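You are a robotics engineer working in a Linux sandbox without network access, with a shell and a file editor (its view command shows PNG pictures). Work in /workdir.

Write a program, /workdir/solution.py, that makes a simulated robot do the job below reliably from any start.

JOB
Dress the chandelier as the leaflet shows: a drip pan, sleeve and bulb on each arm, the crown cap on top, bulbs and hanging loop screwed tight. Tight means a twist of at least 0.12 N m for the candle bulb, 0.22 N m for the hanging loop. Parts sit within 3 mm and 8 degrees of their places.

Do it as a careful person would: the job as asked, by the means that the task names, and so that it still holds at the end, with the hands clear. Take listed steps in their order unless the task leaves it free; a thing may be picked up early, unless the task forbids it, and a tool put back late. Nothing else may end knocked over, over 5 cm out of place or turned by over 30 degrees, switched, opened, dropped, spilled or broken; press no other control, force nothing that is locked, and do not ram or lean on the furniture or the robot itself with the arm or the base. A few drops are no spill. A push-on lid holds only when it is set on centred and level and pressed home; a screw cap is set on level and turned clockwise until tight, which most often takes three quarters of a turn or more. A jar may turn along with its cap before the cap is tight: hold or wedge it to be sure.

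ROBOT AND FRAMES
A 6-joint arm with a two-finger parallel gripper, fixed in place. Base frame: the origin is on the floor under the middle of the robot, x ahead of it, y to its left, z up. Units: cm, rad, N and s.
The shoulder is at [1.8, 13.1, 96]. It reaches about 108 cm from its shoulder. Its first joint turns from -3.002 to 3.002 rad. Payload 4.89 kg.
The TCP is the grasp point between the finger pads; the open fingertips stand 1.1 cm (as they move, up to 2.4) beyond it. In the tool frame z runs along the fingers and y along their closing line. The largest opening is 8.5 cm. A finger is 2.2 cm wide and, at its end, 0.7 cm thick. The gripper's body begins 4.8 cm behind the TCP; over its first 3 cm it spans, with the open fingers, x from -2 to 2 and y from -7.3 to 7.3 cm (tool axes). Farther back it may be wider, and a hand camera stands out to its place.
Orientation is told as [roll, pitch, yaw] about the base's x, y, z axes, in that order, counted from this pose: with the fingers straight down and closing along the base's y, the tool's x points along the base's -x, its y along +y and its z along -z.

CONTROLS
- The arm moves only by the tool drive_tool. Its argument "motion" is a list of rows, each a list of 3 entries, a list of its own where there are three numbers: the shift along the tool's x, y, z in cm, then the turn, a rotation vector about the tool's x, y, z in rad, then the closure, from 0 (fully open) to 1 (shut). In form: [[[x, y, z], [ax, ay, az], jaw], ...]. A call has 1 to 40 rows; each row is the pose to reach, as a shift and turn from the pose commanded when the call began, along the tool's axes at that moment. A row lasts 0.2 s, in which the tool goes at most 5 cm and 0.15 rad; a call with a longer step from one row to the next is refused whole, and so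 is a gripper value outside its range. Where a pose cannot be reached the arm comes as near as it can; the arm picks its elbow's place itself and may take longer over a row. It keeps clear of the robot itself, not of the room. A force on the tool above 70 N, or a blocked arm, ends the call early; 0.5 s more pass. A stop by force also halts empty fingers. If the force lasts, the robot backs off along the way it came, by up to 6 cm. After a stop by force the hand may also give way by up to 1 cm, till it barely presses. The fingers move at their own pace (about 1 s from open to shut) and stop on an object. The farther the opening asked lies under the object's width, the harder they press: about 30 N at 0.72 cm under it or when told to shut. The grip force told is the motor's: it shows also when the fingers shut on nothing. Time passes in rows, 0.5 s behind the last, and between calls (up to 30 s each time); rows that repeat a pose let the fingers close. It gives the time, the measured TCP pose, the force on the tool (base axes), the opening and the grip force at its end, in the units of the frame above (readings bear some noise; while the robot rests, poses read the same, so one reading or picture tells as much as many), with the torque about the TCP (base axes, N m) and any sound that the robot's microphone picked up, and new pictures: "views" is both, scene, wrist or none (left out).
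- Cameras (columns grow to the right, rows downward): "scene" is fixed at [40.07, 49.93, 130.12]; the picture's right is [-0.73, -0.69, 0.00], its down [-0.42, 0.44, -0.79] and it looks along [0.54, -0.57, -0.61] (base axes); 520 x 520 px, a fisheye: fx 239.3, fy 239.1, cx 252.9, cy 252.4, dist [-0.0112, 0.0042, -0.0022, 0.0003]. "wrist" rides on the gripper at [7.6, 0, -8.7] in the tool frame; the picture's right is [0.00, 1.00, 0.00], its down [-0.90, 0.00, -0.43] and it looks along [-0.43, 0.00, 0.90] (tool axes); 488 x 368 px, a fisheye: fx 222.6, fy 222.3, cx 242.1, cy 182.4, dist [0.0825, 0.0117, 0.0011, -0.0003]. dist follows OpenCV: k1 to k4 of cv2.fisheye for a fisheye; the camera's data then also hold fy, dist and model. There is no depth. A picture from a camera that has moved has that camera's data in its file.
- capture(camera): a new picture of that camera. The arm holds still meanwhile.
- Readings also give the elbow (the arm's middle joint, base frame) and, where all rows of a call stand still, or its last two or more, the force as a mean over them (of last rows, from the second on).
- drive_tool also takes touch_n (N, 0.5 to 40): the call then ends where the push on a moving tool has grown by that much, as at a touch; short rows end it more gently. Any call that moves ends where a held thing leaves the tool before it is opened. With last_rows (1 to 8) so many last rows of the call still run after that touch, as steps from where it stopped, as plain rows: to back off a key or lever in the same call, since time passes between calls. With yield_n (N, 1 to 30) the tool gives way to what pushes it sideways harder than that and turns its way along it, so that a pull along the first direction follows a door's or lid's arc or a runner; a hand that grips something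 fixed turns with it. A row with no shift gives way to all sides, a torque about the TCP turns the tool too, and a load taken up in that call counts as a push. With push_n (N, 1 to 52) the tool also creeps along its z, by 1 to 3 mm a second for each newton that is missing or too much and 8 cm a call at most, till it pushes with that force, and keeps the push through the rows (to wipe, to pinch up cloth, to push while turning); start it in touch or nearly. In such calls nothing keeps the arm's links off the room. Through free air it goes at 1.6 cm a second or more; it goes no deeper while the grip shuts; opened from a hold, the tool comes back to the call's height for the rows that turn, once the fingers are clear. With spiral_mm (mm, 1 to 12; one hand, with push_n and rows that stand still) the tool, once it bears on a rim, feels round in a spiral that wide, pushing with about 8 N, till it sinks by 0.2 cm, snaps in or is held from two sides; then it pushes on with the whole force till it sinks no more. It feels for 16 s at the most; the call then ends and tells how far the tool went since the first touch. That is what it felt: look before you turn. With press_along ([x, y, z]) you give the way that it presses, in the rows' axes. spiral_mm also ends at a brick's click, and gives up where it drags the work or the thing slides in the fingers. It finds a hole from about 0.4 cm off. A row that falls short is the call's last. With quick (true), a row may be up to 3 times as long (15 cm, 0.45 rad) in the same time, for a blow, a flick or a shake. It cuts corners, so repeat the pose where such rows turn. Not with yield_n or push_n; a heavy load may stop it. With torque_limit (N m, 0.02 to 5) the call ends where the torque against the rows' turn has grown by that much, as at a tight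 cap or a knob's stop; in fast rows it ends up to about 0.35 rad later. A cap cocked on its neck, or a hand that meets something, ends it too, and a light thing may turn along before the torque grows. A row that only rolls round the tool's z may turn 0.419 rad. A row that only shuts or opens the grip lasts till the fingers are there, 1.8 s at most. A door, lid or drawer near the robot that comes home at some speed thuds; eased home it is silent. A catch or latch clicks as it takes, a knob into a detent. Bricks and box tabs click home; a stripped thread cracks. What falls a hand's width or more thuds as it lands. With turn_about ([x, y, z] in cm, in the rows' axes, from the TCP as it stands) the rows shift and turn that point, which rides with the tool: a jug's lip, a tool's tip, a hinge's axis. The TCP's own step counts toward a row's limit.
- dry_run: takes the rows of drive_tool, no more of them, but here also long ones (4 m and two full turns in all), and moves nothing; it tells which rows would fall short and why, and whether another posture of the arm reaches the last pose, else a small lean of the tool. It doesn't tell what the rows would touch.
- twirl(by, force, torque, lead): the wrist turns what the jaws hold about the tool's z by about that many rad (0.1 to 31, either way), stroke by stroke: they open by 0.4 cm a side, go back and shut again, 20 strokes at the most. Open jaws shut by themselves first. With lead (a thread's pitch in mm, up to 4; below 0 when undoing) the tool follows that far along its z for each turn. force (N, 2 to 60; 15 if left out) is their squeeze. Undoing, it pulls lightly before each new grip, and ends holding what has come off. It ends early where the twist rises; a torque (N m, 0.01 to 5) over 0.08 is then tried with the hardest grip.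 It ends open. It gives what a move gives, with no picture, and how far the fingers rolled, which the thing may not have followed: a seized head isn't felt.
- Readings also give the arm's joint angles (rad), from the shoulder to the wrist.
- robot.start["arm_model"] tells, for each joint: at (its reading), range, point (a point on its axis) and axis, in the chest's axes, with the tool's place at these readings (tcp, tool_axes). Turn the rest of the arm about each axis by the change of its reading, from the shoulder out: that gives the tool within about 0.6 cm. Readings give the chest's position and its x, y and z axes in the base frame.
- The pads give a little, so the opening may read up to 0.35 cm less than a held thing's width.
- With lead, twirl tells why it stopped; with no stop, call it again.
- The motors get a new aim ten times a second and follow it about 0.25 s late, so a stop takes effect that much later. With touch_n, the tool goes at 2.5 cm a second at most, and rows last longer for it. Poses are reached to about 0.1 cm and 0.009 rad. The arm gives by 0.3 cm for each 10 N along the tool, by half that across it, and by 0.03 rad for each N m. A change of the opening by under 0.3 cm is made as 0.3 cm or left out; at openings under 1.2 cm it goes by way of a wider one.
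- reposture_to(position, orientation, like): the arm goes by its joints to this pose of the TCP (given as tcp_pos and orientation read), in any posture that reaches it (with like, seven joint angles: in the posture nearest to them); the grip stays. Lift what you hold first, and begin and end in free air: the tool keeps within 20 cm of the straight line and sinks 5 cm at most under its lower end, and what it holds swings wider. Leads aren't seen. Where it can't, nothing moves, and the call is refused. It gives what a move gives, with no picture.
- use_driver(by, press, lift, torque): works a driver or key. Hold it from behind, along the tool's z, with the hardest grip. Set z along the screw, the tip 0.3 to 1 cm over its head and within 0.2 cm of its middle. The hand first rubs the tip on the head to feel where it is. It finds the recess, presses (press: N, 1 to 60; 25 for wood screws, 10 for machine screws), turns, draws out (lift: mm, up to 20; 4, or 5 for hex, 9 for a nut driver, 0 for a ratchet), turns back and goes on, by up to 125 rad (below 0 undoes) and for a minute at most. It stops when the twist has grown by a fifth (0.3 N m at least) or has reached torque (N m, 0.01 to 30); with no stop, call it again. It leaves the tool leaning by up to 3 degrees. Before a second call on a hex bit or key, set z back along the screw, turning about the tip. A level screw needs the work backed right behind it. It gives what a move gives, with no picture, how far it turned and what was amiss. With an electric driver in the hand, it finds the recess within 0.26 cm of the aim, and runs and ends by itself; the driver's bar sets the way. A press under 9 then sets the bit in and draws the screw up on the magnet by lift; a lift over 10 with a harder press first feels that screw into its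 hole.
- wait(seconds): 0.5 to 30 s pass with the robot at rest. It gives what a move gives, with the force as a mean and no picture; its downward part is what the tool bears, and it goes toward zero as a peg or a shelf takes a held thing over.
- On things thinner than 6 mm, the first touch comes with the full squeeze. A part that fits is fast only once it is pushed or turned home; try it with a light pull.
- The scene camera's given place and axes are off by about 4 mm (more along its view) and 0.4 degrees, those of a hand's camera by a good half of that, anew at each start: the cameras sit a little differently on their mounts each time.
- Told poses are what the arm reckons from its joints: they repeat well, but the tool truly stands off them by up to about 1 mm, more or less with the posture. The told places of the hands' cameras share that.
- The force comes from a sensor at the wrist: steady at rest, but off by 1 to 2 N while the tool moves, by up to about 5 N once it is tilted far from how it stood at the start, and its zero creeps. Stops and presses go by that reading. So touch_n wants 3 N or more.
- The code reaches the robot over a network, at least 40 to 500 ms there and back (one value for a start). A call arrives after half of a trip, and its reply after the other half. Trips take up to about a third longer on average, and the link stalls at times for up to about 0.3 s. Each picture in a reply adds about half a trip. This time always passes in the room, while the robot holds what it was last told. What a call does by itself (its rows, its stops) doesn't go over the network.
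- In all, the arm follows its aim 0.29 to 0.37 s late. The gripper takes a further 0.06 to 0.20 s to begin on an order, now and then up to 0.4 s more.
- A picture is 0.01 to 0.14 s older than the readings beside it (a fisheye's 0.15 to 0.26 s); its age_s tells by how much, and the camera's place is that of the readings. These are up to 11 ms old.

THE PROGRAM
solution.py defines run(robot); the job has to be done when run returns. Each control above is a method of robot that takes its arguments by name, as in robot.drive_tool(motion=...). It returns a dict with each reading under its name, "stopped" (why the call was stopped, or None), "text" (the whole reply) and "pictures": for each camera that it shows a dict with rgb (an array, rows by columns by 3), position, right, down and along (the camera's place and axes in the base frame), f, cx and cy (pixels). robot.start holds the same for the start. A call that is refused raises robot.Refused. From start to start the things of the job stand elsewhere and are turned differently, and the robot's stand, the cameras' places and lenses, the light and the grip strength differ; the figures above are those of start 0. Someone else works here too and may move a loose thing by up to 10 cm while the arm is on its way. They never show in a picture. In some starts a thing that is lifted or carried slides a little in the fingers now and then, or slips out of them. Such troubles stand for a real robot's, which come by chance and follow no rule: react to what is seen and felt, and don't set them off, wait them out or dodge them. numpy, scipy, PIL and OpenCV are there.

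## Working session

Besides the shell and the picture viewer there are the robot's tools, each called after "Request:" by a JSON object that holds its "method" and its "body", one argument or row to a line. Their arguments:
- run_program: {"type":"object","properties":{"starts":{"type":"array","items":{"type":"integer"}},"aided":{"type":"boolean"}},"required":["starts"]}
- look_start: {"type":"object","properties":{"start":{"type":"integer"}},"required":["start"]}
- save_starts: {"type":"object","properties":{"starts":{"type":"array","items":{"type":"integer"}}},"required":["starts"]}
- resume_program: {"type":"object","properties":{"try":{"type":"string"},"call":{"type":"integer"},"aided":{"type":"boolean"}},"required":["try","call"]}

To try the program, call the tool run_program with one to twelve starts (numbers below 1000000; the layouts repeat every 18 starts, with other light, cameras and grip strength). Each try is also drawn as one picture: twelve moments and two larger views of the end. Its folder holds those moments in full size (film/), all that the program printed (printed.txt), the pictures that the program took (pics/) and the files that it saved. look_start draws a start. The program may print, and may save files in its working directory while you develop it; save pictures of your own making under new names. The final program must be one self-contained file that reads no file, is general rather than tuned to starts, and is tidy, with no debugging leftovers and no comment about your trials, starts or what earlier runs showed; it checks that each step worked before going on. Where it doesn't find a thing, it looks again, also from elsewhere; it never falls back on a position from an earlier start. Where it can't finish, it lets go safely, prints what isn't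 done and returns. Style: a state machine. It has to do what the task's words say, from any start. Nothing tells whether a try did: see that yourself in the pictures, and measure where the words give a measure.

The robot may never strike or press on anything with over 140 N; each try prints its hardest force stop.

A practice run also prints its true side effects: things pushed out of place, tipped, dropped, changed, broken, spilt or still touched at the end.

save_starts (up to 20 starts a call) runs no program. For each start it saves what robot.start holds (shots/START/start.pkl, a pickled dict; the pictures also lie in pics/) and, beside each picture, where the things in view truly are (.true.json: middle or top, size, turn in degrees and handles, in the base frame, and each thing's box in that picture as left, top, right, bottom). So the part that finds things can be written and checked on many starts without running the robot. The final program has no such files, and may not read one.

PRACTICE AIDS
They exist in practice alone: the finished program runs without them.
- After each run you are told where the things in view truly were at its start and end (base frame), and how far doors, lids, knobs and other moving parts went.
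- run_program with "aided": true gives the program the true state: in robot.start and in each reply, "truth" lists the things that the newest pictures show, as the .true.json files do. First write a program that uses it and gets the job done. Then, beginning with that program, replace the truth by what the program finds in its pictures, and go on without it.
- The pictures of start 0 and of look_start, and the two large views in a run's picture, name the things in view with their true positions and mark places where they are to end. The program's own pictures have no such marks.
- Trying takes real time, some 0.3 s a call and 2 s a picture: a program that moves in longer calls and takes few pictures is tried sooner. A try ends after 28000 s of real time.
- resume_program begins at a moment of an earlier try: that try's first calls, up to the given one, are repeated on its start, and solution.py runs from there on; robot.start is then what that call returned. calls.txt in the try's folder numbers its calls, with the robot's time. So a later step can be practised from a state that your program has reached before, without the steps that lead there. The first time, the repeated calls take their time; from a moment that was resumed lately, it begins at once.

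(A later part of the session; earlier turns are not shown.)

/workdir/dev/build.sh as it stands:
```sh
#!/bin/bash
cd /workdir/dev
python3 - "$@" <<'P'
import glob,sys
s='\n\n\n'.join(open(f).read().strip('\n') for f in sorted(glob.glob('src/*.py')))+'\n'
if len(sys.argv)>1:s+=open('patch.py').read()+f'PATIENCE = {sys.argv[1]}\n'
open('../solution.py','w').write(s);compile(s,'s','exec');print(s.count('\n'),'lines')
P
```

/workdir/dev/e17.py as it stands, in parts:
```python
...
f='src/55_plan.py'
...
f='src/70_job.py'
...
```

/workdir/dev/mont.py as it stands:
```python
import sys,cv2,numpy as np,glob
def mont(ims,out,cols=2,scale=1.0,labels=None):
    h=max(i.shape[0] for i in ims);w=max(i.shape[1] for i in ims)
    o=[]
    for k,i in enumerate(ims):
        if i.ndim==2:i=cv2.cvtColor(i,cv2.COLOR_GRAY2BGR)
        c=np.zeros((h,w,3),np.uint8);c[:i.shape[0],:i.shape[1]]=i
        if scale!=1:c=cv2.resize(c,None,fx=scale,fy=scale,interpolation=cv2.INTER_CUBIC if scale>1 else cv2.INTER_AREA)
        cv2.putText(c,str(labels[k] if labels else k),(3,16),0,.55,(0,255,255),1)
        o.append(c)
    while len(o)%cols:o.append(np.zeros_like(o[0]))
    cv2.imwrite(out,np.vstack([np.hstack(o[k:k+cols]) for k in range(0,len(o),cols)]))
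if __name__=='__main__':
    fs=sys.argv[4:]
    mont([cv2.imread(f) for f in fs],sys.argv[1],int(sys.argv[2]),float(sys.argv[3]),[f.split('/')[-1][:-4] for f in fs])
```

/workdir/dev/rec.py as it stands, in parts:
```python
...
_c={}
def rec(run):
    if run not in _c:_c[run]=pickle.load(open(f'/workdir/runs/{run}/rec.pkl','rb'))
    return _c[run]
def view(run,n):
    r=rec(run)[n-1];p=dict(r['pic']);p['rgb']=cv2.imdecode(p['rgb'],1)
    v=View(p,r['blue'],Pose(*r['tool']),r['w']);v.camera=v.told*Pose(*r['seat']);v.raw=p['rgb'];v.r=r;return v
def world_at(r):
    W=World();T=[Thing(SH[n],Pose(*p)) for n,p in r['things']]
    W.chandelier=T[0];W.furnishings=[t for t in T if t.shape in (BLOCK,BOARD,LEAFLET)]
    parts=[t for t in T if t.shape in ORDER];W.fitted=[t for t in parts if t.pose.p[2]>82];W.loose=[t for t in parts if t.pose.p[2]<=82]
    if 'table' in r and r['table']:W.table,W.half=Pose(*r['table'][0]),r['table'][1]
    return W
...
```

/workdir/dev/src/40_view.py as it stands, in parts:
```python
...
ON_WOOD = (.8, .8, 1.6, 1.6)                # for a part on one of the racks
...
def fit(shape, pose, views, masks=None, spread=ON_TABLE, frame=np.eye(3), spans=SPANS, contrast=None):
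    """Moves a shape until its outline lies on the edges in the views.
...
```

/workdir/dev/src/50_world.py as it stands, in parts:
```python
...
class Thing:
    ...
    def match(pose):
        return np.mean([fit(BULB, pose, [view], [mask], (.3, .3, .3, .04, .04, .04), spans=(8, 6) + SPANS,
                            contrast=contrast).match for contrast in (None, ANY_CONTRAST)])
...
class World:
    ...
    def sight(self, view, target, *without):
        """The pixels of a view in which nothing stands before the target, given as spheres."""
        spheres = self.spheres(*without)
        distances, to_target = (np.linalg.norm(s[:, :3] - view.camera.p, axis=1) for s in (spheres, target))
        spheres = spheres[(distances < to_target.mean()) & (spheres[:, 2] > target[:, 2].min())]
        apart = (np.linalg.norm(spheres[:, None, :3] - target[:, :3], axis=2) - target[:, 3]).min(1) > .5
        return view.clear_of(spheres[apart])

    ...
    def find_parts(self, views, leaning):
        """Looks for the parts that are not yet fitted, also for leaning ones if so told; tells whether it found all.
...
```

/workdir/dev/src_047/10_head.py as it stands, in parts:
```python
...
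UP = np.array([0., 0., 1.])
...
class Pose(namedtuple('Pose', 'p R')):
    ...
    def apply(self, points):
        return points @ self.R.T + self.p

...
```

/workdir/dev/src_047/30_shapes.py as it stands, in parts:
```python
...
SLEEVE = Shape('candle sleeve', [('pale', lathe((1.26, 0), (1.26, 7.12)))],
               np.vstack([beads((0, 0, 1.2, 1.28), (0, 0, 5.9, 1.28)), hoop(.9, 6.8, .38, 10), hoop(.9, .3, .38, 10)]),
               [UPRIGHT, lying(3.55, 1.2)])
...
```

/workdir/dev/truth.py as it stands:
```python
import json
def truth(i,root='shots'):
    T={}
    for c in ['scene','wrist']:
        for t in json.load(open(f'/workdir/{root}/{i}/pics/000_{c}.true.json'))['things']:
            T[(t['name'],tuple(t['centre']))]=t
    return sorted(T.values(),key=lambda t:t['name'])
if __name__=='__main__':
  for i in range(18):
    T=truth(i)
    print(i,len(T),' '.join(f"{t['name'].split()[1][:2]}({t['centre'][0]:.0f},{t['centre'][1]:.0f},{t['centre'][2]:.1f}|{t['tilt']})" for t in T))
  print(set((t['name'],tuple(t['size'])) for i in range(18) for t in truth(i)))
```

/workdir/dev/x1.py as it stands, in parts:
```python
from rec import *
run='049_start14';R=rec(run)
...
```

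```bash
cd /workdir/dev; cat > x4.py <<'E'
from rec import *
import os,re
run='049_start14';R=rec(run)
V=[view(run,n) for n in range(1,20)];W=world_at(R[29]);W.loose=[]
print(W.find_parts(V,False),len(W.loose))
import lib
for run in sorted(r for r in os.listdir('../runs') if re.match(r'0(3|4)\d_start',r) and int(r.split('start')[1])%18 in (3,12,14,15) and os.path.exists(f'../runs/{r}/rec.pkl')):
    for n,r in enumerate(rec(run),1):
        if r['state'] not in('approach','grip') or not r['fits'] or not r['truth']:continue
        s,a,b=r['fits'][0]
        if s!='candle sleeve' or not 75<a[0][2]<75.5 or a[1][2,2]<.9:continue
        v=view(run,n);W=world_at(r);t=min(W.loose,key=lambda t:np.linalg.norm(t.pose.p-a[0]))
        T=min([u for u in r['truth'] if u['name']==s],key=lambda u:np.linalg.norm(u['centre']-t.middle))['centre']
        m=[W.sight(v,t.spheres,t)]
        o=[fit(SLEEVE,t.pose,[v],m,(1,1,.1,.01,.01,1e-4),contrast=c) for c in(None,ON_WOOD)]
        print(run,n,r['state'],[(round(float(f.match),2),(f.pose.apply(UP*3.55)-T).round(2)) for f in o])
    _c.clear() if '_c' in dir() else 0
E
sed -i 's/^from rec import \*/from rec import *\nfrom rec import _c/' x4.py; timeout 550 python3 x4.py; grep -c . ../runs/0*_start{82,100,118,136}/log.txt 2>/dev/null; grep "seat" ../runs/031_start82/log.txt | cut -c1-200
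```

```text
True 14
030_start84 78 approach [(0.65, array([ 0.12, -0.05, -0.  ])), (0.84, array([ 0.15, -0.05, -0.02]))]
030_start84 79 grip [(0.7, array([ 0.25, -0.07, -0.1 ])), (0.85, array([ 0.25, -0.07, -0.11]))]
030_start86 59 approach [(0.69, array([-0.06, -0.25,  0.07])), (0.79, array([-0.05, -0.24,  0.07]))]
030_start86 60 grip [(0.71, array([-0.08, -0.36, -0.04])), (0.83, array([-0.08, -0.35, -0.05]))]
030_start87 83 approach [(0.72, array([0.03, 0.14, 0.09])), (0.85, array([0.05, 0.13, 0.08]))]
030_start87 84 grip [(0.74, array([ 0.19,  0.12, -0.05])), (0.85, array([ 0.18,  0.13, -0.04]))]
031_start75 48 approach [(0.82, array([-0.04,  0.08,  0.07])), (0.93, array([-0.04,  0.07,  0.06]))]
031_start75 49 grip [(0.78, array([-0.04, -0.01, -0.01])), (0.92, array([-0.05, -0.02, -0.02]))]
043_start12 74 approach [(0.59, array([ 0.05, -0.01,  0.14])), (0.77, array([ 0.11, -0.03,  0.1 ]))]
043_start12 78 approach [(0.66, array([ 0.16, -0.07,  0.07])), (0.87, array([ 0.18, -0.08,  0.05]))]
043_start12 79 grip [(0.7, array([ 0.23, -0.09, -0.03])), (0.9, array([ 0.25, -0.1 , -0.04]))]
043_start122 46 approach [(0.66, array([-0.01,  0.16, -0.02])), (0.81, array([-0.  ,  0.17, -0.03]))]
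043_start122 47 grip [(0.75, array([ 0.05,  0.21, -0.04])), (0.89, array([ 0.04,  0.21, -0.03]))]
043_start14 200 approach [(0.67, array([-0.17,  0.08,  0.04])), (0.79, array([-0.18,  0.1 ,  0.03]))]
043_start14 201 grip [(0.65, array([-0.25,  0.3 , -0.11])), (0.83, array([-0.24,  0.28, -0.11]))]
043_start140 141 approach [(0.73, array([ 0.05, -0.  ,  0.05])), (0.78, array([0.05, 0.03, 0.06]))]
043_start140 142 grip [(0.67, array([ 0.09, -0.26,  0.02])), (0.75, array([ 0.09, -0.16,  0.01]))]
043_start15 50 approach [(0.76, array([0.05, 0.15, 0.07])), (0.87, array([0.06, 0.14, 0.06]))]
043_start15 51 grip [(0.78, array([ 0.17,  0.07, -0.02])), (0.87, array([ 0.16,  0.08, -0.02]))]
043_start32 46 approach [(0.74, array([-0.05,  0.15,  0.13])), (0.94, array([-0.05,  0.16,  0.12]))]
043_start32 47 grip [(0.77, array([-0.01,  0.14,  0.14])), (0.92, array([-0.02,  0.13,  0.14]))]
043_start50 61 approach [(0.73, array([0.15, 0.09, 0.01])), (0.92, array([0.16, 0.11, 0.  ]))]
043_start50 62 grip [(0.69, array([ 0.29,  0.27, -0.01])), (0.87, array([ 0.22,  0.2 , -0.02]))]
043_start68 63 approach [(0.74, array([ 0.06, -0.24,  0.11])), (0.82, array([ 0.07, -0.2 ,  0.12]))]
043_start68 64 grip [(0.7, array([ 0.06, -0.4 ,  0.03])), (0.81, array([ 0.06, -0.4 , -0.  ]))]
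043_start86 48 approach [(0.75, array([-0.04, -0.16,  0.1 ])), (0.83, array([-0.04, -0.16,  0.1 ]))]
043_start86 49 grip [(0.66, array([-0.03, -0.45,  0.07])), (0.77, array([-0.03, -0.36,  0.01]))]
049_start12 66 approach [(0.64, array([ 0.16, -0.05,  0.07])), (0.8, array([ 0.18, -0.05,  0.06]))]
049_start12 67 grip [(0.69, array([ 0.27, -0.07, -0.04])), (0.85, array([ 0.28, -0.07, -0.04]))]
049_start14 170 approach [(0.67, array([-0.15,  0.1 ,  0.03])), (0.8, array([-0.16,  0.12,  0.03]))]
049_start14 171 grip [(0.6, array([-0.26,  0.38,  0.03])), (0.74, array([-0.24,  0.31, -0.06]))]
../runs/031_start82/log.txt:875
   seat [-0.12 -0.11  0.29] [ 2.06  3.36 -0.66] chandelier [ 50.59 -36.39  74.  ] loose 14 pics 18 awkward []
   seat [-0.12 -0.11  0.29] [ 2.06  3.36 -0.66] chandelier [ 50.59 -36.39  74.  ] loose 10 pics 50 awkward []
```

```bash
cd /workdir/dev; ./build.sh; python3 lint.py; cp ../solution.py solution_050.py; rm -rf src_050; cp -r src src_050; md5sum ../solution.py; grep -n -i "open(\|pickle\|truth\|start [0-9]\|trial\|debug" ../solution.py
```

```text
1864 lines
undefined set()
long []
aee7cab0a2d9d55299965d8babb85b65  ../solution.py
```

Request:
{"method": "run_program", "body": {
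  "starts": [152,153,154,155,156,160,161,162,163,164],
  "aided": false
}}

```text
start 152: the program ran to its end; ended at 2991 s after 873 calls; force stops 0; side effects: none; picture: runs/050_start152/film.png
truly, at the start (base frame, cm): drip pan middle [90.7, 4.6, 74.8], turned -19.0 degrees; candle sleeve middle [84.8, -26.0, 77.5], turned -151.0 degrees; drip pan middle [72.5, -23.8, 74.8], turned -31.0 degrees; candle sleeve middle [55.9, -16.3, 77.5], turned 157.0 degrees; drip pan middle [77.0, -0.5, 74.8], turned 59.0 degrees; candle sleeve middle [56.1, -32.5, 77.5], turned 87.0 degrees; drip pan middle [41.5, -22.9, 74.8], turned 5.0 degrees; candle sleeve middle [62.7, 3.2, 77.5], turned -72.0 degrees; crown cap middle [28.9, -56.1, 74.7], turned 117.0 degrees; candle bulb middle [57.9, -38.0, 75.7], turned -18.0 degrees; candle bulb middle [47.8, -31.9, 75.7], turned 53.0 degrees; candle bulb middle [42.4, -54.2, 75.7], turned -113.0 degrees; candle bulb middle [21.6, -46.5, 75.7], turned -168.0 degrees; hanging loop middle [67.5, -31.9, 75.0], turned 153.0 degrees
truly, at the end (base frame, cm): drip pan middle [61.2, -39.9, 83.6], turned 116.0 degrees; candle sleeve middle [75.2, -25.8, 86.7], turned 16.0 degrees; drip pan middle [75.2, -25.9, 83.6], turned -178.0 degrees; candle sleeve middle [47.2, -25.8, 86.7], turned -5.0 degrees; drip pan middle [47.2, -25.9, 83.6], turned 61.0 degrees; candle sleeve middle [61.1, -11.8, 86.7], turned -102.0 degrees; drip pan middle [61.2, -11.8, 83.6], turned 4.0 degrees; candle sleeve middle [61.2, -39.9, 86.7], turned 93.0 degrees; crown cap middle [61.2, -25.9, 98.0], turned -73.0 degrees; candle bulb middle [47.2, -25.8, 93.7], turned -105.0 degrees; candle bulb middle [61.2, -11.8, 93.7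], turned 107.0 degrees; candle bulb middle [75.2, -25.8, 93.7], turned 83.0 degrees; candle bulb middle [61.2, -39.8, 93.7], turned 6.0 degrees; hanging loop middle [61.2, -25.8, 101.7], turned 77.0 degrees
grip: stopped in row 3: the held thing left the tool; the commanded pose is now the measured one
carry: stopped in row 6: the held thing left the tool; the commanded pose is now the measured one

start 153: the program ran to its end; ended at 2593 s after 741 calls; force stops 0; side effects: none; picture: runs/050_start153/film.png
truly, at the start (base frame, cm): drip pan middle [22.6, 61.4, 74.8], turned 40.0 degrees; candle sleeve middle [21.3, 48.3, 77.5], turned 66.0 degrees; drip pan middle [10.9, 70.1, 74.8], turned 176.0 degrees; candle sleeve middle [15.1, 75.6, 77.5], turned -38.0 degrees; drip pan middle [33.5, 73.0, 74.8], turned -145.0 degrees; candle sleeve middle [42.4, 55.2, 77.5], turned -9.0 degrees; drip pan middle [71.3, 15.5, 74.8], turned 0.0 degrees; candle sleeve middle [36.7, 53.4, 77.5], turned -26.0 degrees; crown cap middle [45.0, 38.0, 74.7], turned -50.0 degrees; candle bulb middle [86.5, 34.7, 75.7], turned 98.0 degrees; candle bulb middle [65.6, 6.9, 75.7], turned -109.0 degrees; candle bulb middle [50.5, 27.2, 75.7], turned 54.0 degrees; candle bulb middle [62.9, 58.0, 75.7], turned -171.0 degrees; hanging loop middle [75.4, 54.1, 75.0], turned 25.0 degrees
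truly, at the end (base frame, cm): drip pan middle [40.1, 47.1, 83.6], turned 45.0 degrees; candle sleeve middle [54.0, 33.0, 86.7], turned -121.0 degrees; drip pan middle [54.1, 33.0, 83.6], turned 178.0 degrees; candle sleeve middle [68.1, 47.0, 86.7], turned 143.0 degrees; drip pan middle [54.1, 61.0, 83.6], turned -122.0 degrees; candle sleeve middle [54.1, 61.0, 86.7], turned 160.0 degrees; drip pan middle [68.1, 47.0, 83.6], turned -5.0 degrees; candle sleeve middle [40.1, 47.1, 86.7], turned 144.0 degrees; crown cap middle [54.1, 47.1, 98.0], turned 124.0 degrees; candle bulb middle [54.1, 33.0, 93.7], turned -58.0 degrees; candle bulb middle [54.1, 61.0, 93.7], turned 138.0 degrees; candle bulb middle [40.1, 47.0, 93.7], turned -143.0 degrees; candle bulb middle [68.1, 47.0, 93.7], turned 105.0 degrees; hanging loop middle [54.1, 47.0, 101.7], turned -120.0 degrees

start 154: the program ran to its end; ended at 2374 s after 668 calls; force stops 0; side effects: none; picture: runs/050_start154/film.png
truly, at the start (base frame, cm): drip pan middle [49.1, -9.9, 74.8], turned 44.0 degrees; candle sleeve middle [71.1, -8.4, 77.5], turned 159.0 degrees; drip pan middle [69.5, 1.0, 74.8], turned 41.0 degrees; candle sleeve middle [52.2, -17.0, 75.1], turned -84.0 degrees; drip pan middle [74.4, -15.7, 74.8], turned -92.0 degrees; candle sleeve middle [63.4, -6.6, 75.1], turned -44.0 degrees; drip pan middle [12.2, -50.6, 74.8], turned -149.0 degrees; candle sleeve middle [59.8, -1.1, 77.5], turned -158.0 degrees; crown cap middle [51.2, -69.0, 74.7], turned -55.0 degrees; candle bulb middle [30.8, -27.0, 75.7], turned -167.0 degrees; candle bulb middle [38.3, -22.0, 75.7], turned -122.0 degrees; candle bulb middle [27.7, -72.0, 75.7], turned 138.0 degrees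; candle bulb middle [22.7, -67.3, 75.7], turned -140.0 degrees; hanging loop middle [44.1, -48.9, 75.0], turned -82.0 degrees
truly, at the end (base frame, cm): drip pan middle [50.5, -22.4, 83.6], turned 42.0 degrees; candle sleeve middle [64.6, -36.3, 86.7], turned -28.0 degrees; drip pan middle [36.5, -36.4, 83.6], turned 41.0 degrees; candle sleeve middle [50.5, -50.5, 86.7], turned 12.0 degrees; drip pan middle [64.6, -36.4, 83.6], turned -65.0 degrees; candle sleeve middle [50.5, -22.3, 86.7], turned -77.0 degrees; drip pan middle [50.5, -50.4, 83.6], turned -141.0 degrees; candle sleeve middle [36.6, -36.3, 86.7], turned 44.0 degrees; crown cap middle [50.6, -36.3, 98.0], turned 154.0 degrees; candle bulb middle [50.6, -50.4, 93.7], turned 171.0 degrees; candle bulb middle [50.6, -22.4, 93.7], turned 106.0 degrees; candle bulb middle [64.6, -36.4, 93.7], turned -98.0 degrees; candle bulb middle [36.6, -36.4, 93.7], turned -165.0 degrees; hanging loop middle [50.6, -36.4, 101.7], turned 112.0 degrees

start 155: the program ran to its end; ended at 2537 s after 672 calls; force stops 0; side effects: none; picture: runs/050_start155/film.png
truly, at the start (base frame, cm): drip pan middle [45.4, -2.1, 74.8], turned 32.0 degrees; candle sleeve middle [43.1, 17.0, 77.5], turned -74.0 degrees; drip pan middle [49.3, 31.5, 74.8], turned 3.0 degrees; candle sleeve middle [60.1, -2.2, 77.5], turned 21.0 degrees; drip pan middle [50.1, 20.9, 74.8], turned 80.0 degrees; candle sleeve middle [52.9, -17.6, 77.5], turned 10.0 degrees; drip pan middle [80.4, -22.0, 74.8], turned 155.0 degrees; candle sleeve middle [66.5, 29.0, 77.5], turned 140.0 degrees; crown cap middle [64.2, -54.7, 74.7], turned 27.0 degrees; candle bulb middle [52.1, -56.7, 75.7], turned -126.0 degrees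; candle bulb middle [77.6, -50.2, 75.7], turned 101.0 degrees; candle bulb middle [64.2, -6.0, 75.7], turned 60.0 degrees; candle bulb middle [52.2, -48.9, 75.7], turned -146.0 degrees; hanging loop middle [80.9, -39.0, 75.0], turned 45.0 degrees
truly, at the end (base frame, cm): drip pan middle [51.6, -24.8, 83.6], turned 86.0 degrees; candle sleeve middle [51.7, -24.9, 86.7], turned 87.0 degrees; drip pan middle [51.6, -5.2, 83.6], turned 45.0 degrees; candle sleeve middle [71.4, -24.9, 86.7], turned -165.0 degrees; drip pan middle [71.4, -24.8, 83.6], turned 84.0 degrees; candle sleeve middle [51.7, -5.1, 86.7], turned 112.0 degrees; drip pan middle [71.4, -5.1, 83.6], turned 154.0 degrees; candle sleeve middle [71.5, -5.1, 86.7], turned -21.0 degrees; crown cap middle [61.6, -15.0, 98.0], turned -163.0 degrees; candle bulb middle [51.6, -5.1, 93.7], turned -102.0 degrees; candle bulb middle [51.6, -24.9, 93.7], turned 60.0 degrees; candle bulb middle [71.4, -24.9, 93.7], turned -16.0 degrees; candle bulb middle [71.4, -5.1, 93.7], turned 88.0 degrees; hanging loop middle [61.5, -15.0, 101.7], turned 88.0 degrees

start 156: the program ran to its end; ended at 3092 s after 922 calls; force stops 0; side effects: none; picture: runs/050_start156/film.png
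truly, at the start (base frame, cm): drip pan middle [65.7, -57.1, 74.8], turned -95.0 degrees; candle sleeve middle [81.8, -54.6, 78.7], turned -72.0 degrees; drip pan middle [92.8, -35.7, 74.8], turned 94.0 degrees; candle sleeve middle [81.3, -26.0, 77.5], turned 166.0 degrees; drip pan middle [92.7, -58.1, 74.8], turned 125.0 degrees; candle sleeve middle [96.6, -27.8, 77.5], turned -137.0 degrees; drip pan middle [47.2, -44.1, 74.8], turned 8.0 degrees; candle sleeve middle [74.4, -31.5, 77.5], turned -169.0 degrees; crown cap middle [56.5, -35.8, 74.7], turned -68.0 degrees; candle bulb middle [23.5, -50.4, 75.7], turned -88.0 degrees; candle bulb middle [70.3, -43.5, 75.7], turned 76.0 degrees; candle bulb middle [39.5, -33.6, 75.7], turned -7.0 degrees; candle bulb middle [49.5, -63.3, 75.7], turned 153.0 degrees; hanging loop middle [25.0, -40.5, 75.0], turned 20.0 degrees
truly, at the end (base frame, cm): drip pan middle [50.1, -36.6, 83.6], turned -93.0 degrees; candle sleeve middle [69.9, -56.5, 86.7], turned 131.0 degrees; drip pan middle [69.9, -56.3, 83.6], turned 91.0 degrees; candle sleeve middle [50.2, -56.5, 86.7], turned -88.0 degrees; drip pan middle [50.1, -56.4, 83.6], turned -145.0 degrees; candle sleeve middle [70.0, -36.6, 86.7], turned 26.0 degrees; drip pan middle [70.0, -36.6, 83.6], turned -157.0 degrees; candle sleeve middle [50.0, -36.6, 86.7], turned -3.0 degrees; crown cap middle [60.0, -46.5, 98.0], turned 102.0 degrees; candle bulb middle [50.1, -36.6, 93.7], turned 65.0 degrees; candle bulb middle [69.9, -36.6, 93.7], turned -100.0 degrees; candle bulb middle [69.9, -56.4, 93.7], turned 43.0 degrees; candle bulb middle [50.1, -56.4, 93.7], turned 80.0 degrees; hanging loop middle [60.0, -46.5, 101.7], turned 66.0 degrees
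grip: the drip pan is no longer where it was
grip: stopped in row 17: the held thing left the tool; the commanded pose is now the measured one
approach: the drip pan is no longer where it was
check: the candle bulb does not sit on its post

start 160: the program ran to its end; ended at 2352 s after 703 calls; force stops 0; side effects: none; picture: runs/050_start160/film.png
truly, at the start (base frame, cm): drip pan middle [80.9, -5.5, 74.8], turned 150.0 degrees; candle sleeve middle [75.8, -26.3, 77.5], turned 107.0 degrees; drip pan middle [93.1, -1.9, 74.8], turned 19.0 degrees; candle sleeve middle [49.8, -30.1, 77.5], turned 59.0 degrees; drip pan middle [64.2, -24.3, 74.8], turned 128.0 degrees; candle sleeve middle [51.2, -22.6, 77.5], turned 104.0 degrees; drip pan middle [52.8, -50.7, 74.8], turned 116.0 degrees; candle sleeve middle [68.4, -29.6, 77.5], turned 77.0 degrees; crown cap middle [41.5, -67.3, 74.7], turned 166.0 degrees; candle bulb middle [29.9, -62.3, 75.7], turned 152.0 degrees; candle bulb middle [65.2, -47.0, 75.7], turned -74.0 degrees; candle bulb middle [42.4, -38.8, 75.7], turned -75.0 degrees; candle bulb middle [68.5, -58.4, 75.7], turned 39.0 degrees; hanging loop middle [63.9, -66.2, 75.0], turned 95.0 degrees
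truly, at the end (base frame, cm): drip pan middle [43.6, -36.4, 83.6], turned 153.0 degrees; candle sleeve middle [43.6, -36.5, 86.7], turned -83.0 degrees; drip pan middle [57.6, -50.5, 83.6], turned 18.0 degrees; candle sleeve middle [57.6, -22.4, 86.7], turned -100.0 degrees; drip pan middle [71.7, -36.4, 83.6], turned 131.0 degrees; candle sleeve middle [57.6, -50.4, 86.7], turned -91.0 degrees; drip pan middle [57.6, -22.5, 83.6], turned 116.0 degrees; candle sleeve middle [71.7, -36.5, 86.7], turned -112.0 degrees; crown cap middle [57.6, -36.4, 98.0], turned -23.0 degrees; candle bulb middle [71.6, -36.4, 93.7], turned -106.0 degrees; candle bulb middle [57.6, -50.4, 93.7], turned 5.0 degrees; candle bulb middle [57.6, -22.4, 93.7], turned 88.0 degrees; candle bulb middle [43.6, -36.4, 93.7], turned 86.0 degrees; hanging loop middle [57.6, -36.4, 101.7], turned 47.0 degrees

start 161: the program ran to its end; ended at 2388 s after 696 calls; force stops 0; side effects: none; picture: runs/050_start161/film.png
truly, at the start (base frame, cm): drip pan middle [70.2, -19.3, 74.8], turned 149.0 degrees; candle sleeve middle [48.8, -16.5, 77.5], turned -32.0 degrees; drip pan middle [80.7, -25.9, 74.8], turned -13.0 degrees; candle sleeve middle [36.1, -29.7, 77.5], turned 79.0 degrees; drip pan middle [58.7, -35.4, 74.8], turned -109.0 degrees; candle sleeve middle [48.6, -55.1, 77.5], turned -94.0 degrees; drip pan middle [13.9, -52.3, 74.8], turned 142.0 degrees; candle sleeve middle [65.2, -5.1, 77.5], turned 154.0 degrees; crown cap middle [31.7, -66.5, 74.7], turned -9.0 degrees; candle bulb middle [23.0, -76.7, 75.7], turned -61.0 degrees; candle bulb middle [39.5, -30.8, 75.7], turned -62.0 degrees; candle bulb middle [28.1, -37.7, 75.7], turned -118.0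 degrees; candle bulb middle [47.2, -61.7, 75.7], turned 143.0 degrees; hanging loop middle [10.6, -60.3, 75.0], turned 105.0 degrees
truly, at the end (base frame, cm): drip pan middle [36.5, -43.5, 83.6], turned 147.0 degrees; candle sleeve middle [50.6, -29.5, 86.7], turned 138.0 degrees; drip pan middle [64.6, -43.5, 83.6], turned -14.0 degrees; candle sleeve middle [50.6, -57.5, 86.7], turned -110.0 degrees; drip pan middle [50.6, -29.5, 83.6], turned -111.0 degrees; candle sleeve middle [36.6, -43.5, 86.7], turned -62.0 degrees; drip pan middle [50.6, -57.5, 83.6], turned 145.0 degrees; candle sleeve middle [64.5, -43.4, 86.7], turned -35.0 degrees; crown cap middle [50.6, -43.5, 98.0], turned 161.0 degrees; candle bulb middle [64.6, -43.5, 93.7], turned -81.0 degrees; candle bulb middle [36.6, -43.5, 93.7], turned 37.0 degrees; candle bulb middle [50.6, -29.5, 93.7], turned 83.0 degrees; candle bulb middle [50.6, -57.5, 93.7], turned 169.0 degrees; hanging loop middle [50.6, -43.5, 101.7], turned 53.0 degrees

start 162: the program ran to its end; ended at 2401 s after 713 calls; force stops 0; side effects: none; picture: runs/050_start162/film.png
truly, at the start (base frame, cm): drip pan middle [74.1, 38.4, 74.8], turned 22.0 degrees; candle sleeve middle [65.7, 52.6, 77.5], turned 155.0 degrees; drip pan middle [61.1, 44.3, 74.8], turned 63.0 degrees; candle sleeve middle [64.7, 33.7, 77.5], turned 41.0 degrees; drip pan middle [72.0, 17.9, 74.8], turned -120.0 degrees; candle sleeve middle [59.8, 7.2, 77.5], turned 122.0 degrees; drip pan middle [50.2, 2.8, 74.8], turned -33.0 degrees; candle sleeve middle [79.3, 46.2, 77.5], turned 66.0 degrees; crown cap middle [57.9, -41.5, 74.7], turned -30.0 degrees; candle bulb middle [82.3, -11.0, 75.7], turned 140.0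 degrees; candle bulb middle [51.7, -18.1, 75.7], turned 154.0 degrees; candle bulb middle [77.1, -8.8, 75.7], turned 31.0 degrees; candle bulb middle [87.5, 2.5, 75.7], turned 97.0 degrees; hanging loop middle [73.5, -39.2, 75.0], turned -5.0 degrees
truly, at the end (base frame, cm): drip pan middle [81.4, 15.0, 83.6], turned 45.0 degrees; candle sleeve middle [61.5, -4.9, 86.7], turned 4.0 degrees; drip pan middle [61.6, 14.9, 83.6], turned 91.0 degrees; candle sleeve middle [81.4, -4.9, 86.7], turned -148.0 degrees; drip pan middle [61.6, -4.9, 83.6], turned 53.0 degrees; candle sleeve middle [61.6, 14.9, 86.7], turned -31.0 degrees; drip pan middle [81.4, -4.9, 83.6], turned 7.0 degrees; candle sleeve middle [81.4, 15.0, 86.7], turned -94.0 degrees; crown cap middle [71.4, 5.1, 98.0], turned 139.0 degrees; candle bulb middle [81.4, -4.9, 93.7], turned 88.0 degrees; candle bulb middle [61.6, 14.9, 93.7], turned 92.0 degrees; candle bulb middle [81.4, 14.9, 93.7], turned -105.0 degrees; candle bulb middle [61.6, -4.9, 93.7], turned -105.0 degrees; hanging loop middle [71.5, 5.0, 101.7], turned 88.0 degrees

start 163: the program ran to its end; ended at 2357 s after 728 calls; force stops 0; side effects: none; picture: runs/050_start163/film.png
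truly, at the start (base frame, cm): drip pan middle [89.8, -12.5, 74.8], turned -174.0 degrees; candle sleeve middle [88.2, -4.1, 77.5], turned -40.0 degrees; drip pan middle [63.7, -14.8, 74.8], turned -127.0 degrees; candle sleeve middle [64.4, -0.5, 77.5], turned -115.0 degrees; drip pan middle [78.8, 1.1, 74.8], turned -28.0 degrees; candle sleeve middle [66.3, -22.7, 77.5], turned -162.0 degrees; drip pan middle [39.2, -58.2, 74.8], turned 102.0 degrees; candle sleeve middle [50.2, -18.1, 77.5], turned 10.0 degrees; crown cap middle [58.9, -70.2, 74.7], turned -17.0 degrees; candle bulb middle [52.8, -24.8, 75.7], turned 120.0 degrees; candle bulb middle [66.2, -43.4, 75.7], turned -1.0 degrees; candle bulb middle [43.8, -66.3, 75.7], turned -160.0 degrees; candle bulb middle [23.0, -45.2, 75.7], turned 162.0 degrees; hanging loop middle [49.5, -40.1, 75.0], turned 146.0 degrees
truly, at the end (base frame, cm): drip pan middle [61.2, -18.9, 83.6], turned -175.0 degrees; candle sleeve middle [75.1, -32.8, 86.7], turned 131.0 degrees; drip pan middle [47.1, -32.8, 83.6], turned 44.0 degrees; candle sleeve middle [61.2, -46.9, 86.7], turned 92.0 degrees; drip pan middle [61.2, -46.8, 83.6], turned -28.0 degrees; candle sleeve middle [61.2, -18.9, 86.7], turned 11.0 degrees; drip pan middle [75.2, -32.9, 83.6], turned 110.0 degrees; candle sleeve middle [47.2, -32.8, 86.7], turned -149.0 degrees; crown cap middle [61.2, -32.8, 98.0], turned 154.0 degrees; candle bulb middle [61.2, -18.9, 93.7], turned 119.0 degrees; candle bulb middle [75.2, -32.9, 93.7], turned -83.0 degrees; candle bulb middle [47.2, -32.9, 93.7], turned 89.0 degrees; candle bulb middle [61.2, -46.9, 93.7], turned -117.0 degrees; hanging loop middle [61.2, -32.9, 101.7], turned 67.0 degrees

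start 164: the program ran to its end; ended at 2789 s after 737 calls; force stops 0; side effects: none; picture: runs/050_start164/film.png
truly, at the start (base frame, cm): drip pan middle [79.5, 15.4, 74.8], turned -10.0 degrees; candle sleeve middle [69.4, -5.3, 77.5], turned -115.0 degrees; drip pan middle [71.9, -14.0, 74.8], turned -77.0 degrees; candle sleeve middle [85.1, -19.7, 77.5], turned 162.0 degrees; drip pan middle [95.8, 4.2, 74.8], turned -98.0 degrees; candle sleeve middle [93.3, 12.1, 77.5], turned 30.0 degrees; drip pan middle [23.0, -33.8, 74.8], turned 136.0 degrees; candle sleeve middle [58.3, -7.3, 77.5], turned -37.0 degrees; crown cap middle [36.0, -44.2, 74.7], turned 5.0 degrees; candle bulb middle [57.6, -32.0, 75.7], turned -32.0 degrees; candle bulb middle [75.0, -27.6, 75.7], turned 37.0 degrees; candle bulb middle [28.5, -40.1, 75.7], turned -86.0 degrees; candle bulb middle [66.7, -29.2, 75.7], turned 144.0 degrees; hanging loop middle [52.8, -57.5, 75.0], turned -22.0 degrees; bulb block middle [42.8, -33.6, 75.3], turned -135.0 degrees
truly, at the end (base frame, cm): drip pan middle [47.1, -18.8, 83.6], turned -10.0 degrees; candle sleeve middle [47.2, -18.8, 86.7], turned 68.0 degrees; drip pan middle [61.2, -4.7, 83.6], turned -74.0 degrees; candle sleeve middle [61.2, -4.8, 86.7], turned -29.0 degrees; drip pan middle [61.1, -32.7, 83.6], turned -96.0 degrees; candle sleeve middle [75.1, -18.8, 86.7], turned -159.0 degrees; drip pan middle [75.2, -18.8, 83.6], turned 135.0 degrees; candle sleeve middle [61.1, -32.8, 86.7], turned 116.0 degrees; crown cap middle [61.1, -18.7, 98.0], turned 176.0 degrees; candle bulb middle [75.2, -18.7, 93.7], turned -84.0 degrees; candle bulb middle [47.2, -18.7, 93.7], turned 79.0 degrees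; candle bulb middle [61.2, -32.7, 93.7], turned -82.0 degrees; candle bulb middle [61.2, -4.7, 93.7], turned 74.0 degrees; hanging loop middle [61.2, -18.7, 101.7], turned 50.0 degrees
```

```bash
cd /workdir/dev; cat plist.py sheet.py; python3 plist.py 050_start156 0 4000 | head -150
```

```text
import json,glob,os,sys
run=sys.argv[1];lo,hi=(float(x) for x in sys.argv[2:4])
calls=[l.split() for l in open(f'../runs/{run}/calls.txt')]
caps=[c for c in calls if c[3]=='capture']
fs=sorted(glob.glob(f'../runs/{run}/pics/*wrist.json'),key=lambda f:int(os.path.basename(f).split('_')[0]))
for i,f in enumerate(fs):
    if i and lo<float(caps[i-1][1])<hi:
        d=json.load(open(f))
        if d['position'][2]<117 or len(sys.argv)>4:print(os.path.basename(f).split('_')[0],*caps[i-1][:2],[round(x,1) for x in d['position']],[round(x,2) for x in d['along']])
import cv2, numpy as np, sys
def sheet(items,out='/tmp/a.png',cols=4):
    ims=[]
    for run,n in items:
        im=cv2.imread(f'/workdir/runs/{run}/pics/{n:03d}_wrist.png')
        cv2.putText(im,f'{run[9:]}:{n}',(180,360),0,0.8,(0,255,255),2)
        ims.append(im)
    while len(ims)%cols: ims.append(np.zeros_like(ims[0]))
    cv2.imwrite(out,np.vstack([np.hstack(ims[i:i+cols]) for i in range(0,len(ims),cols)]))
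if __name__=='__main__':sheet(eval(sys.argv[1]),*sys.argv[2:3])
047 35 101.0 [66.4, -47.8, 99.3] [0.25, 0.22, -0.94]
050 37 108.6 [65.3, -45.8, 87.4] [0.25, 0.22, -0.94]
064 47 148.2 [27.2, -74.6, 93.1] [-0.17, 0.28, -0.94]
069 51 173.2 [44.8, -51.3, 93.9] [0.15, 0.4, -0.9]
072 53 179.2 [44.7, -51.3, 85.0] [0.15, 0.4, -0.9]
109 84 280.7 [34.6, -28.0, 86.4] [0.71, -0.41, -0.57]
111 86 285.7 [37.7, -29.7, 80.3] [0.71, -0.41, -0.57]
122 95 323.0 [77.8, -38.1, 98.8] [-0.81, 0.14, -0.57]
130 102 342.4 [83.3, -39.0, 93.2] [-0.81, 0.14, -0.57]
136 107 374.4 [66.5, -55.5, 93.0] [-0.04, -0.09, -0.99]
138 109 379.0 [67.1, -53.7, 87.3] [-0.03, -0.09, -1.0]
173 140 464.5 [88.2, -23.0, 94.4] [0.5, -0.29, -0.81]
175 142 468.5 [89.0, -23.3, 89.5] [0.5, -0.29, -0.81]
178 145 474.0 [89.0, -23.3, 95.6] [0.5, -0.29, -0.81]
225 187 615.5 [58.5, -60.4, 90.4] [0.28, -0.33, -0.9]
227 189 619.7 [58.7, -60.5, 85.0] [0.28, -0.33, -0.9]
233 194 638.0 [47.7, -33.6, 103.4] [0.27, -0.33, -0.9]
240 201 654.4 [45.4, -31.1, 100.0] [0.27, -0.32, -0.91]
248 208 679.3 [93.7, -45.8, 92.8] [-0.03, 0.09, -1.0]
250 210 683.7 [94.4, -47.9, 87.4] [-0.03, 0.09, -1.0]
258 217 712.8 [50.5, -56.6, 105.5] [-0.08, -0.03, -1.0]
265 224 729.9 [52.8, -55.6, 101.8] [-0.12, -0.03, -0.99]
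272 230 753.5 [93.6, -46.1, 92.8] [-0.04, 0.09, -1.0]
305 261 841.4 [82.8, -36.0, 88.7] [0.58, -0.01, -0.81]
307 263 845.8 [83.9, -35.8, 83.7] [0.58, 0.0, -0.82]
311 267 858.1 [64.5, -56.6, 102.4] [0.58, -0.0, -0.82]
318 274 874.4 [60.2, -56.4, 98.7] [0.57, -0.01, -0.82]
324 279 893.3 [20.4, -66.7, 93.5] [-0.5, 0.29, -0.82]
326 281 897.3 [19.7, -66.3, 88.6] [-0.51, 0.29, -0.81]
333 288 918.5 [75.4, -36.7, 107.5] [-0.57, -0.0, -0.82]
341 295 935.1 [79.9, -36.7, 103.0] [-0.57, -0.0, -0.82]
345 299 941.2 [84.4, -29.8, 93.4] [-0.57, -0.11, -0.82]
347 301 945.2 [83.5, -30.3, 88.6] [-0.58, -0.1, -0.81]
354 308 967.1 [44.7, -36.8, 107.1] [0.58, -0.0, -0.82]
363 316 994.3 [40.2, -36.5, 102.7] [0.57, -0.01, -0.82]
367 320 1008.3 [73.9, -19.7, 93.5] [0.45, -0.38, -0.81]
369 322 1012.3 [74.5, -20.2, 88.5] [0.45, -0.38, -0.81]
376 329 1036.4 [55.5, -58.4, 107.1] [-0.55, 0.2, -0.81]
380 332 1047.8 [48.3, -61.7, 108.5] [0.22, 0.54, -0.81]
387 339 1064.7 [46.9, -65.6, 104.2] [0.2, 0.53, -0.82]
391 343 1078.7 [72.2, -53.1, 94.8] [0.57, -0.1, -0.82]
393 345 1082.8 [73.0, -53.1, 89.7] [0.57, -0.1, -0.81]
400 351 1098.3 [75.2, -54.5, 107.0] [-0.55, -0.2, -0.81]
407 358 1121.3 [79.4, -53.2, 102.2] [-0.55, -0.2, -0.81]
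412 363 1145.4 [25.0, -67.7, 94.2] [-0.1, -0.23, -0.97]
414 365 1149.8 [24.2, -69.4, 88.4] [-0.1, -0.23, -0.97]
423 373 1180.0 [68.5, -45.9, 98.2] [0.17, 0.95, -0.25]
429 379 1191.5 [67.4, -51.5, 99.9] [0.17, 0.95, -0.25]
435 385 1214.1 [64.2, -41.7, 104.5] [0.33, 0.28, -0.9]
438 387 1219.2 [74.9, -42.6, 104.5] [-0.28, 0.33, -0.9]
488 435 1405.3 [68.6, -44.2, 109.8] [0.08, 0.42, -0.9]
493 440 1426.9 [21.8, -50.8, 94.5] [0.08, 0.0, -1.0]
496 442 1432.0 [25.1, -50.6, 88.2] [0.08, 0.0, -1.0]
502 448 1454.0 [51.7, -27.9, 96.3] [-0.17, -0.98, -0.08]
508 454 1465.1 [52.3, -24.5, 98.1] [-0.17, -0.98, -0.07]
516 462 1494.5 [43.6, -40.3, 104.5] [0.38, 0.2, -0.9]
518 464 1499.6 [53.8, -43.6, 104.5] [-0.2, 0.38, -0.9]
570 513 1689.8 [45.2, -42.4, 109.8] [0.28, 0.32, -0.9]
576 519 1710.1 [60.5, -69.0, 91.2] [-0.39, 0.2, -0.9]
578 521 1714.3 [60.3, -69.0, 85.8] [-0.38, 0.19, -0.9]
587 530 1743.0 [31.0, -60.2, 91.5] [-0.26, -0.35, -0.9]
591 534 1755.7 [23.6, -71.0, 93.9] [0.14, 0.21, -0.97]
593 536 1760.0 [23.6, -70.7, 88.4] [0.15, 0.19, -0.97]
601 543 1785.2 [50.2, -47.4, 98.5] [-0.0, -0.97, -0.25]
608 550 1803.9 [50.2, -44.3, 101.4] [-0.01, -0.98, -0.22]
615 557 1829.8 [43.1, -58.9, 104.6] [0.41, 0.12, -0.9]
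617 559 1834.8 [52.5, -63.8, 104.6] [-0.13, 0.4, -0.91]
667 607 2021.4 [45.3, -62.4, 109.8] [0.28, 0.33, -0.9]
672 612 2036.8 [33.1, -23.5, 91.3] [0.23, -0.36, -0.9]
674 614 2041.1 [33.2, -23.7, 85.8] [0.23, -0.36, -0.9]
683 623 2067.0 [22.4, -42.9, 91.5] [-0.06, -0.44, -0.9]
688 627 2079.9 [21.8, -57.8, 94.2] [0.02, 0.24, -0.97]
690 629 2084.4 [22.0, -55.8, 88.4] [0.01, 0.25, -0.97]
696 635 2106.8 [75.9, -49.6, 98.5] [-0.62, -0.74, -0.25]
703 642 2124.8 [80.4, -44.3, 98.2] [-0.63, -0.74, -0.24]
705 644 2131.3 [74.0, -46.0, 109.7] [-0.27, -0.73, -0.63]
707 646 2138.7 [62.8, -47.8, 109.8] [0.49, -0.6, -0.63]
709 648 2144.5 [58.9, -58.5, 109.7] [0.77, 0.13, -0.63]
739 677 2216.1 [61.4, -71.3, 88.2] [-0.36, -0.61, -0.7]
741 679 2220.5 [60.6, -73.2, 82.6] [-0.37, -0.61, -0.7]
751 689 2255.4 [29.8, -59.5, 88.2] [-0.36, -0.61, -0.7]
756 694 2271.7 [23.5, -70.4, 93.9] [0.13, 0.22, -0.97]
758 696 2275.9 [23.6, -70.4, 88.4] [0.13, 0.22, -0.97]
764 702 2299.1 [68.6, -47.9, 98.3] [0.17, -0.95, -0.25]
771 708 2311.0 [67.4, -41.7, 100.0] [0.17, -0.95, -0.25]
778 715 2338.9 [63.5, -60.3, 104.6] [0.37, 0.21, -0.9]
780 717 2343.9 [73.8, -63.2, 104.6] [-0.21, 0.37, -0.9]
842 778 2553.4 [73.8, -63.0, 109.8] [-0.21, 0.37, -0.9]
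848 783 2572.0 [53.8, -40.3, 97.8] [0.2, 0.29, -0.93]
850 785 2579.6 [53.2, -41.1, 85.8] [0.2, 0.29, -0.93]
857 792 2601.1 [61.9, -45.1, 114.3] [-0.24, -0.25, -0.94]
864 799 2616.0 [64.0, -42.5, 114.0] [-0.24, -0.25, -0.94]
868 803 2628.7 [24.1, -38.1, 94.4] [0.02, -0.04, -1.0]
870 805 2633.7 [23.4, -35.5, 87.9] [0.01, -0.05, -1.0]
876 811 2653.8 [52.8, -44.1, 97.3] [0.91, -0.33, 0.26]
883 818 2669.4 [45.0, -40.8, 95.5] [0.9, -0.35, 0.26]
892 826 2703.3 [53.5, -50.3, 113.6] [0.38, 0.2, -0.9]
894 828 2708.3 [63.7, -53.3, 113.6] [-0.2, 0.38, -0.9]
989 921 3082.4 [63.4, -39.7, 112.7] [-0.19, -0.39, -0.9]
```

View /workdir/runs/050_start156/film.png

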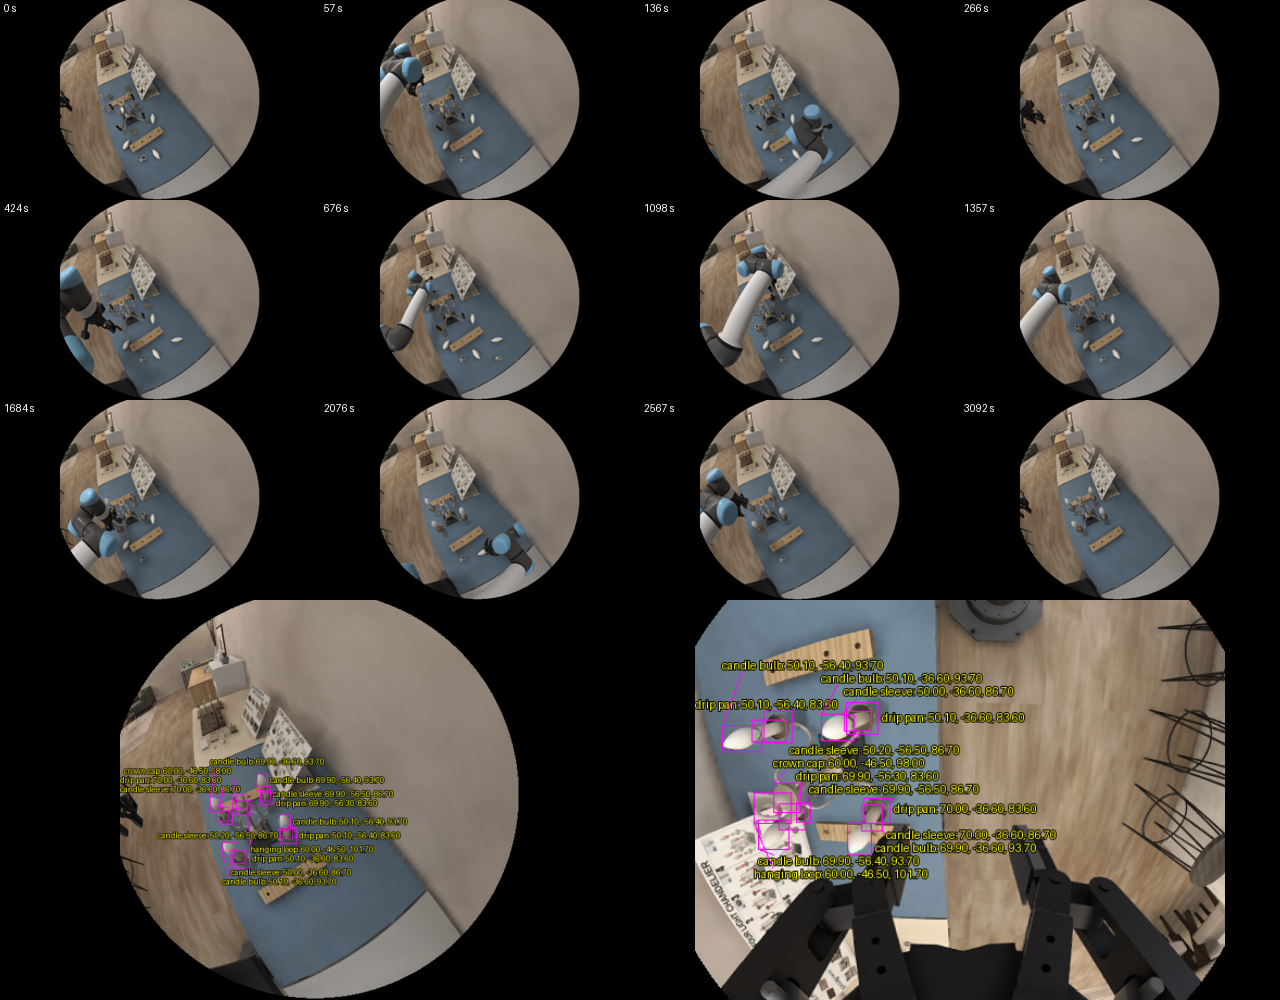

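```bash
cd /workdir/dev; python3 sheet.py "[('050_start156',n) for n in (688,690,696,703,705,709,739,741)]"; sed -n 630,646p ../runs/050_start156/calls.txt
```

```text
630 2086.1 s drive_tool
631 2089.7 s drive_tool
632 2098.2 s drive_tool
633 2102.9 s drive_tool
634 2106.8 s drive_tool
635 2106.8 s capture
636 2108.8 s drive_tool
637 2110.3 s drive_tool
638 2112.3 s drive_tool
639 2119.9 s drive_tool
640 2121.7 s drive_tool
641 2124.8 s drive_tool
642 2124.8 s capture
643 2131.2 s drive_tool
644 2131.3 s capture
645 2138.7 s drive_tool
646 2138.7 s capture
```

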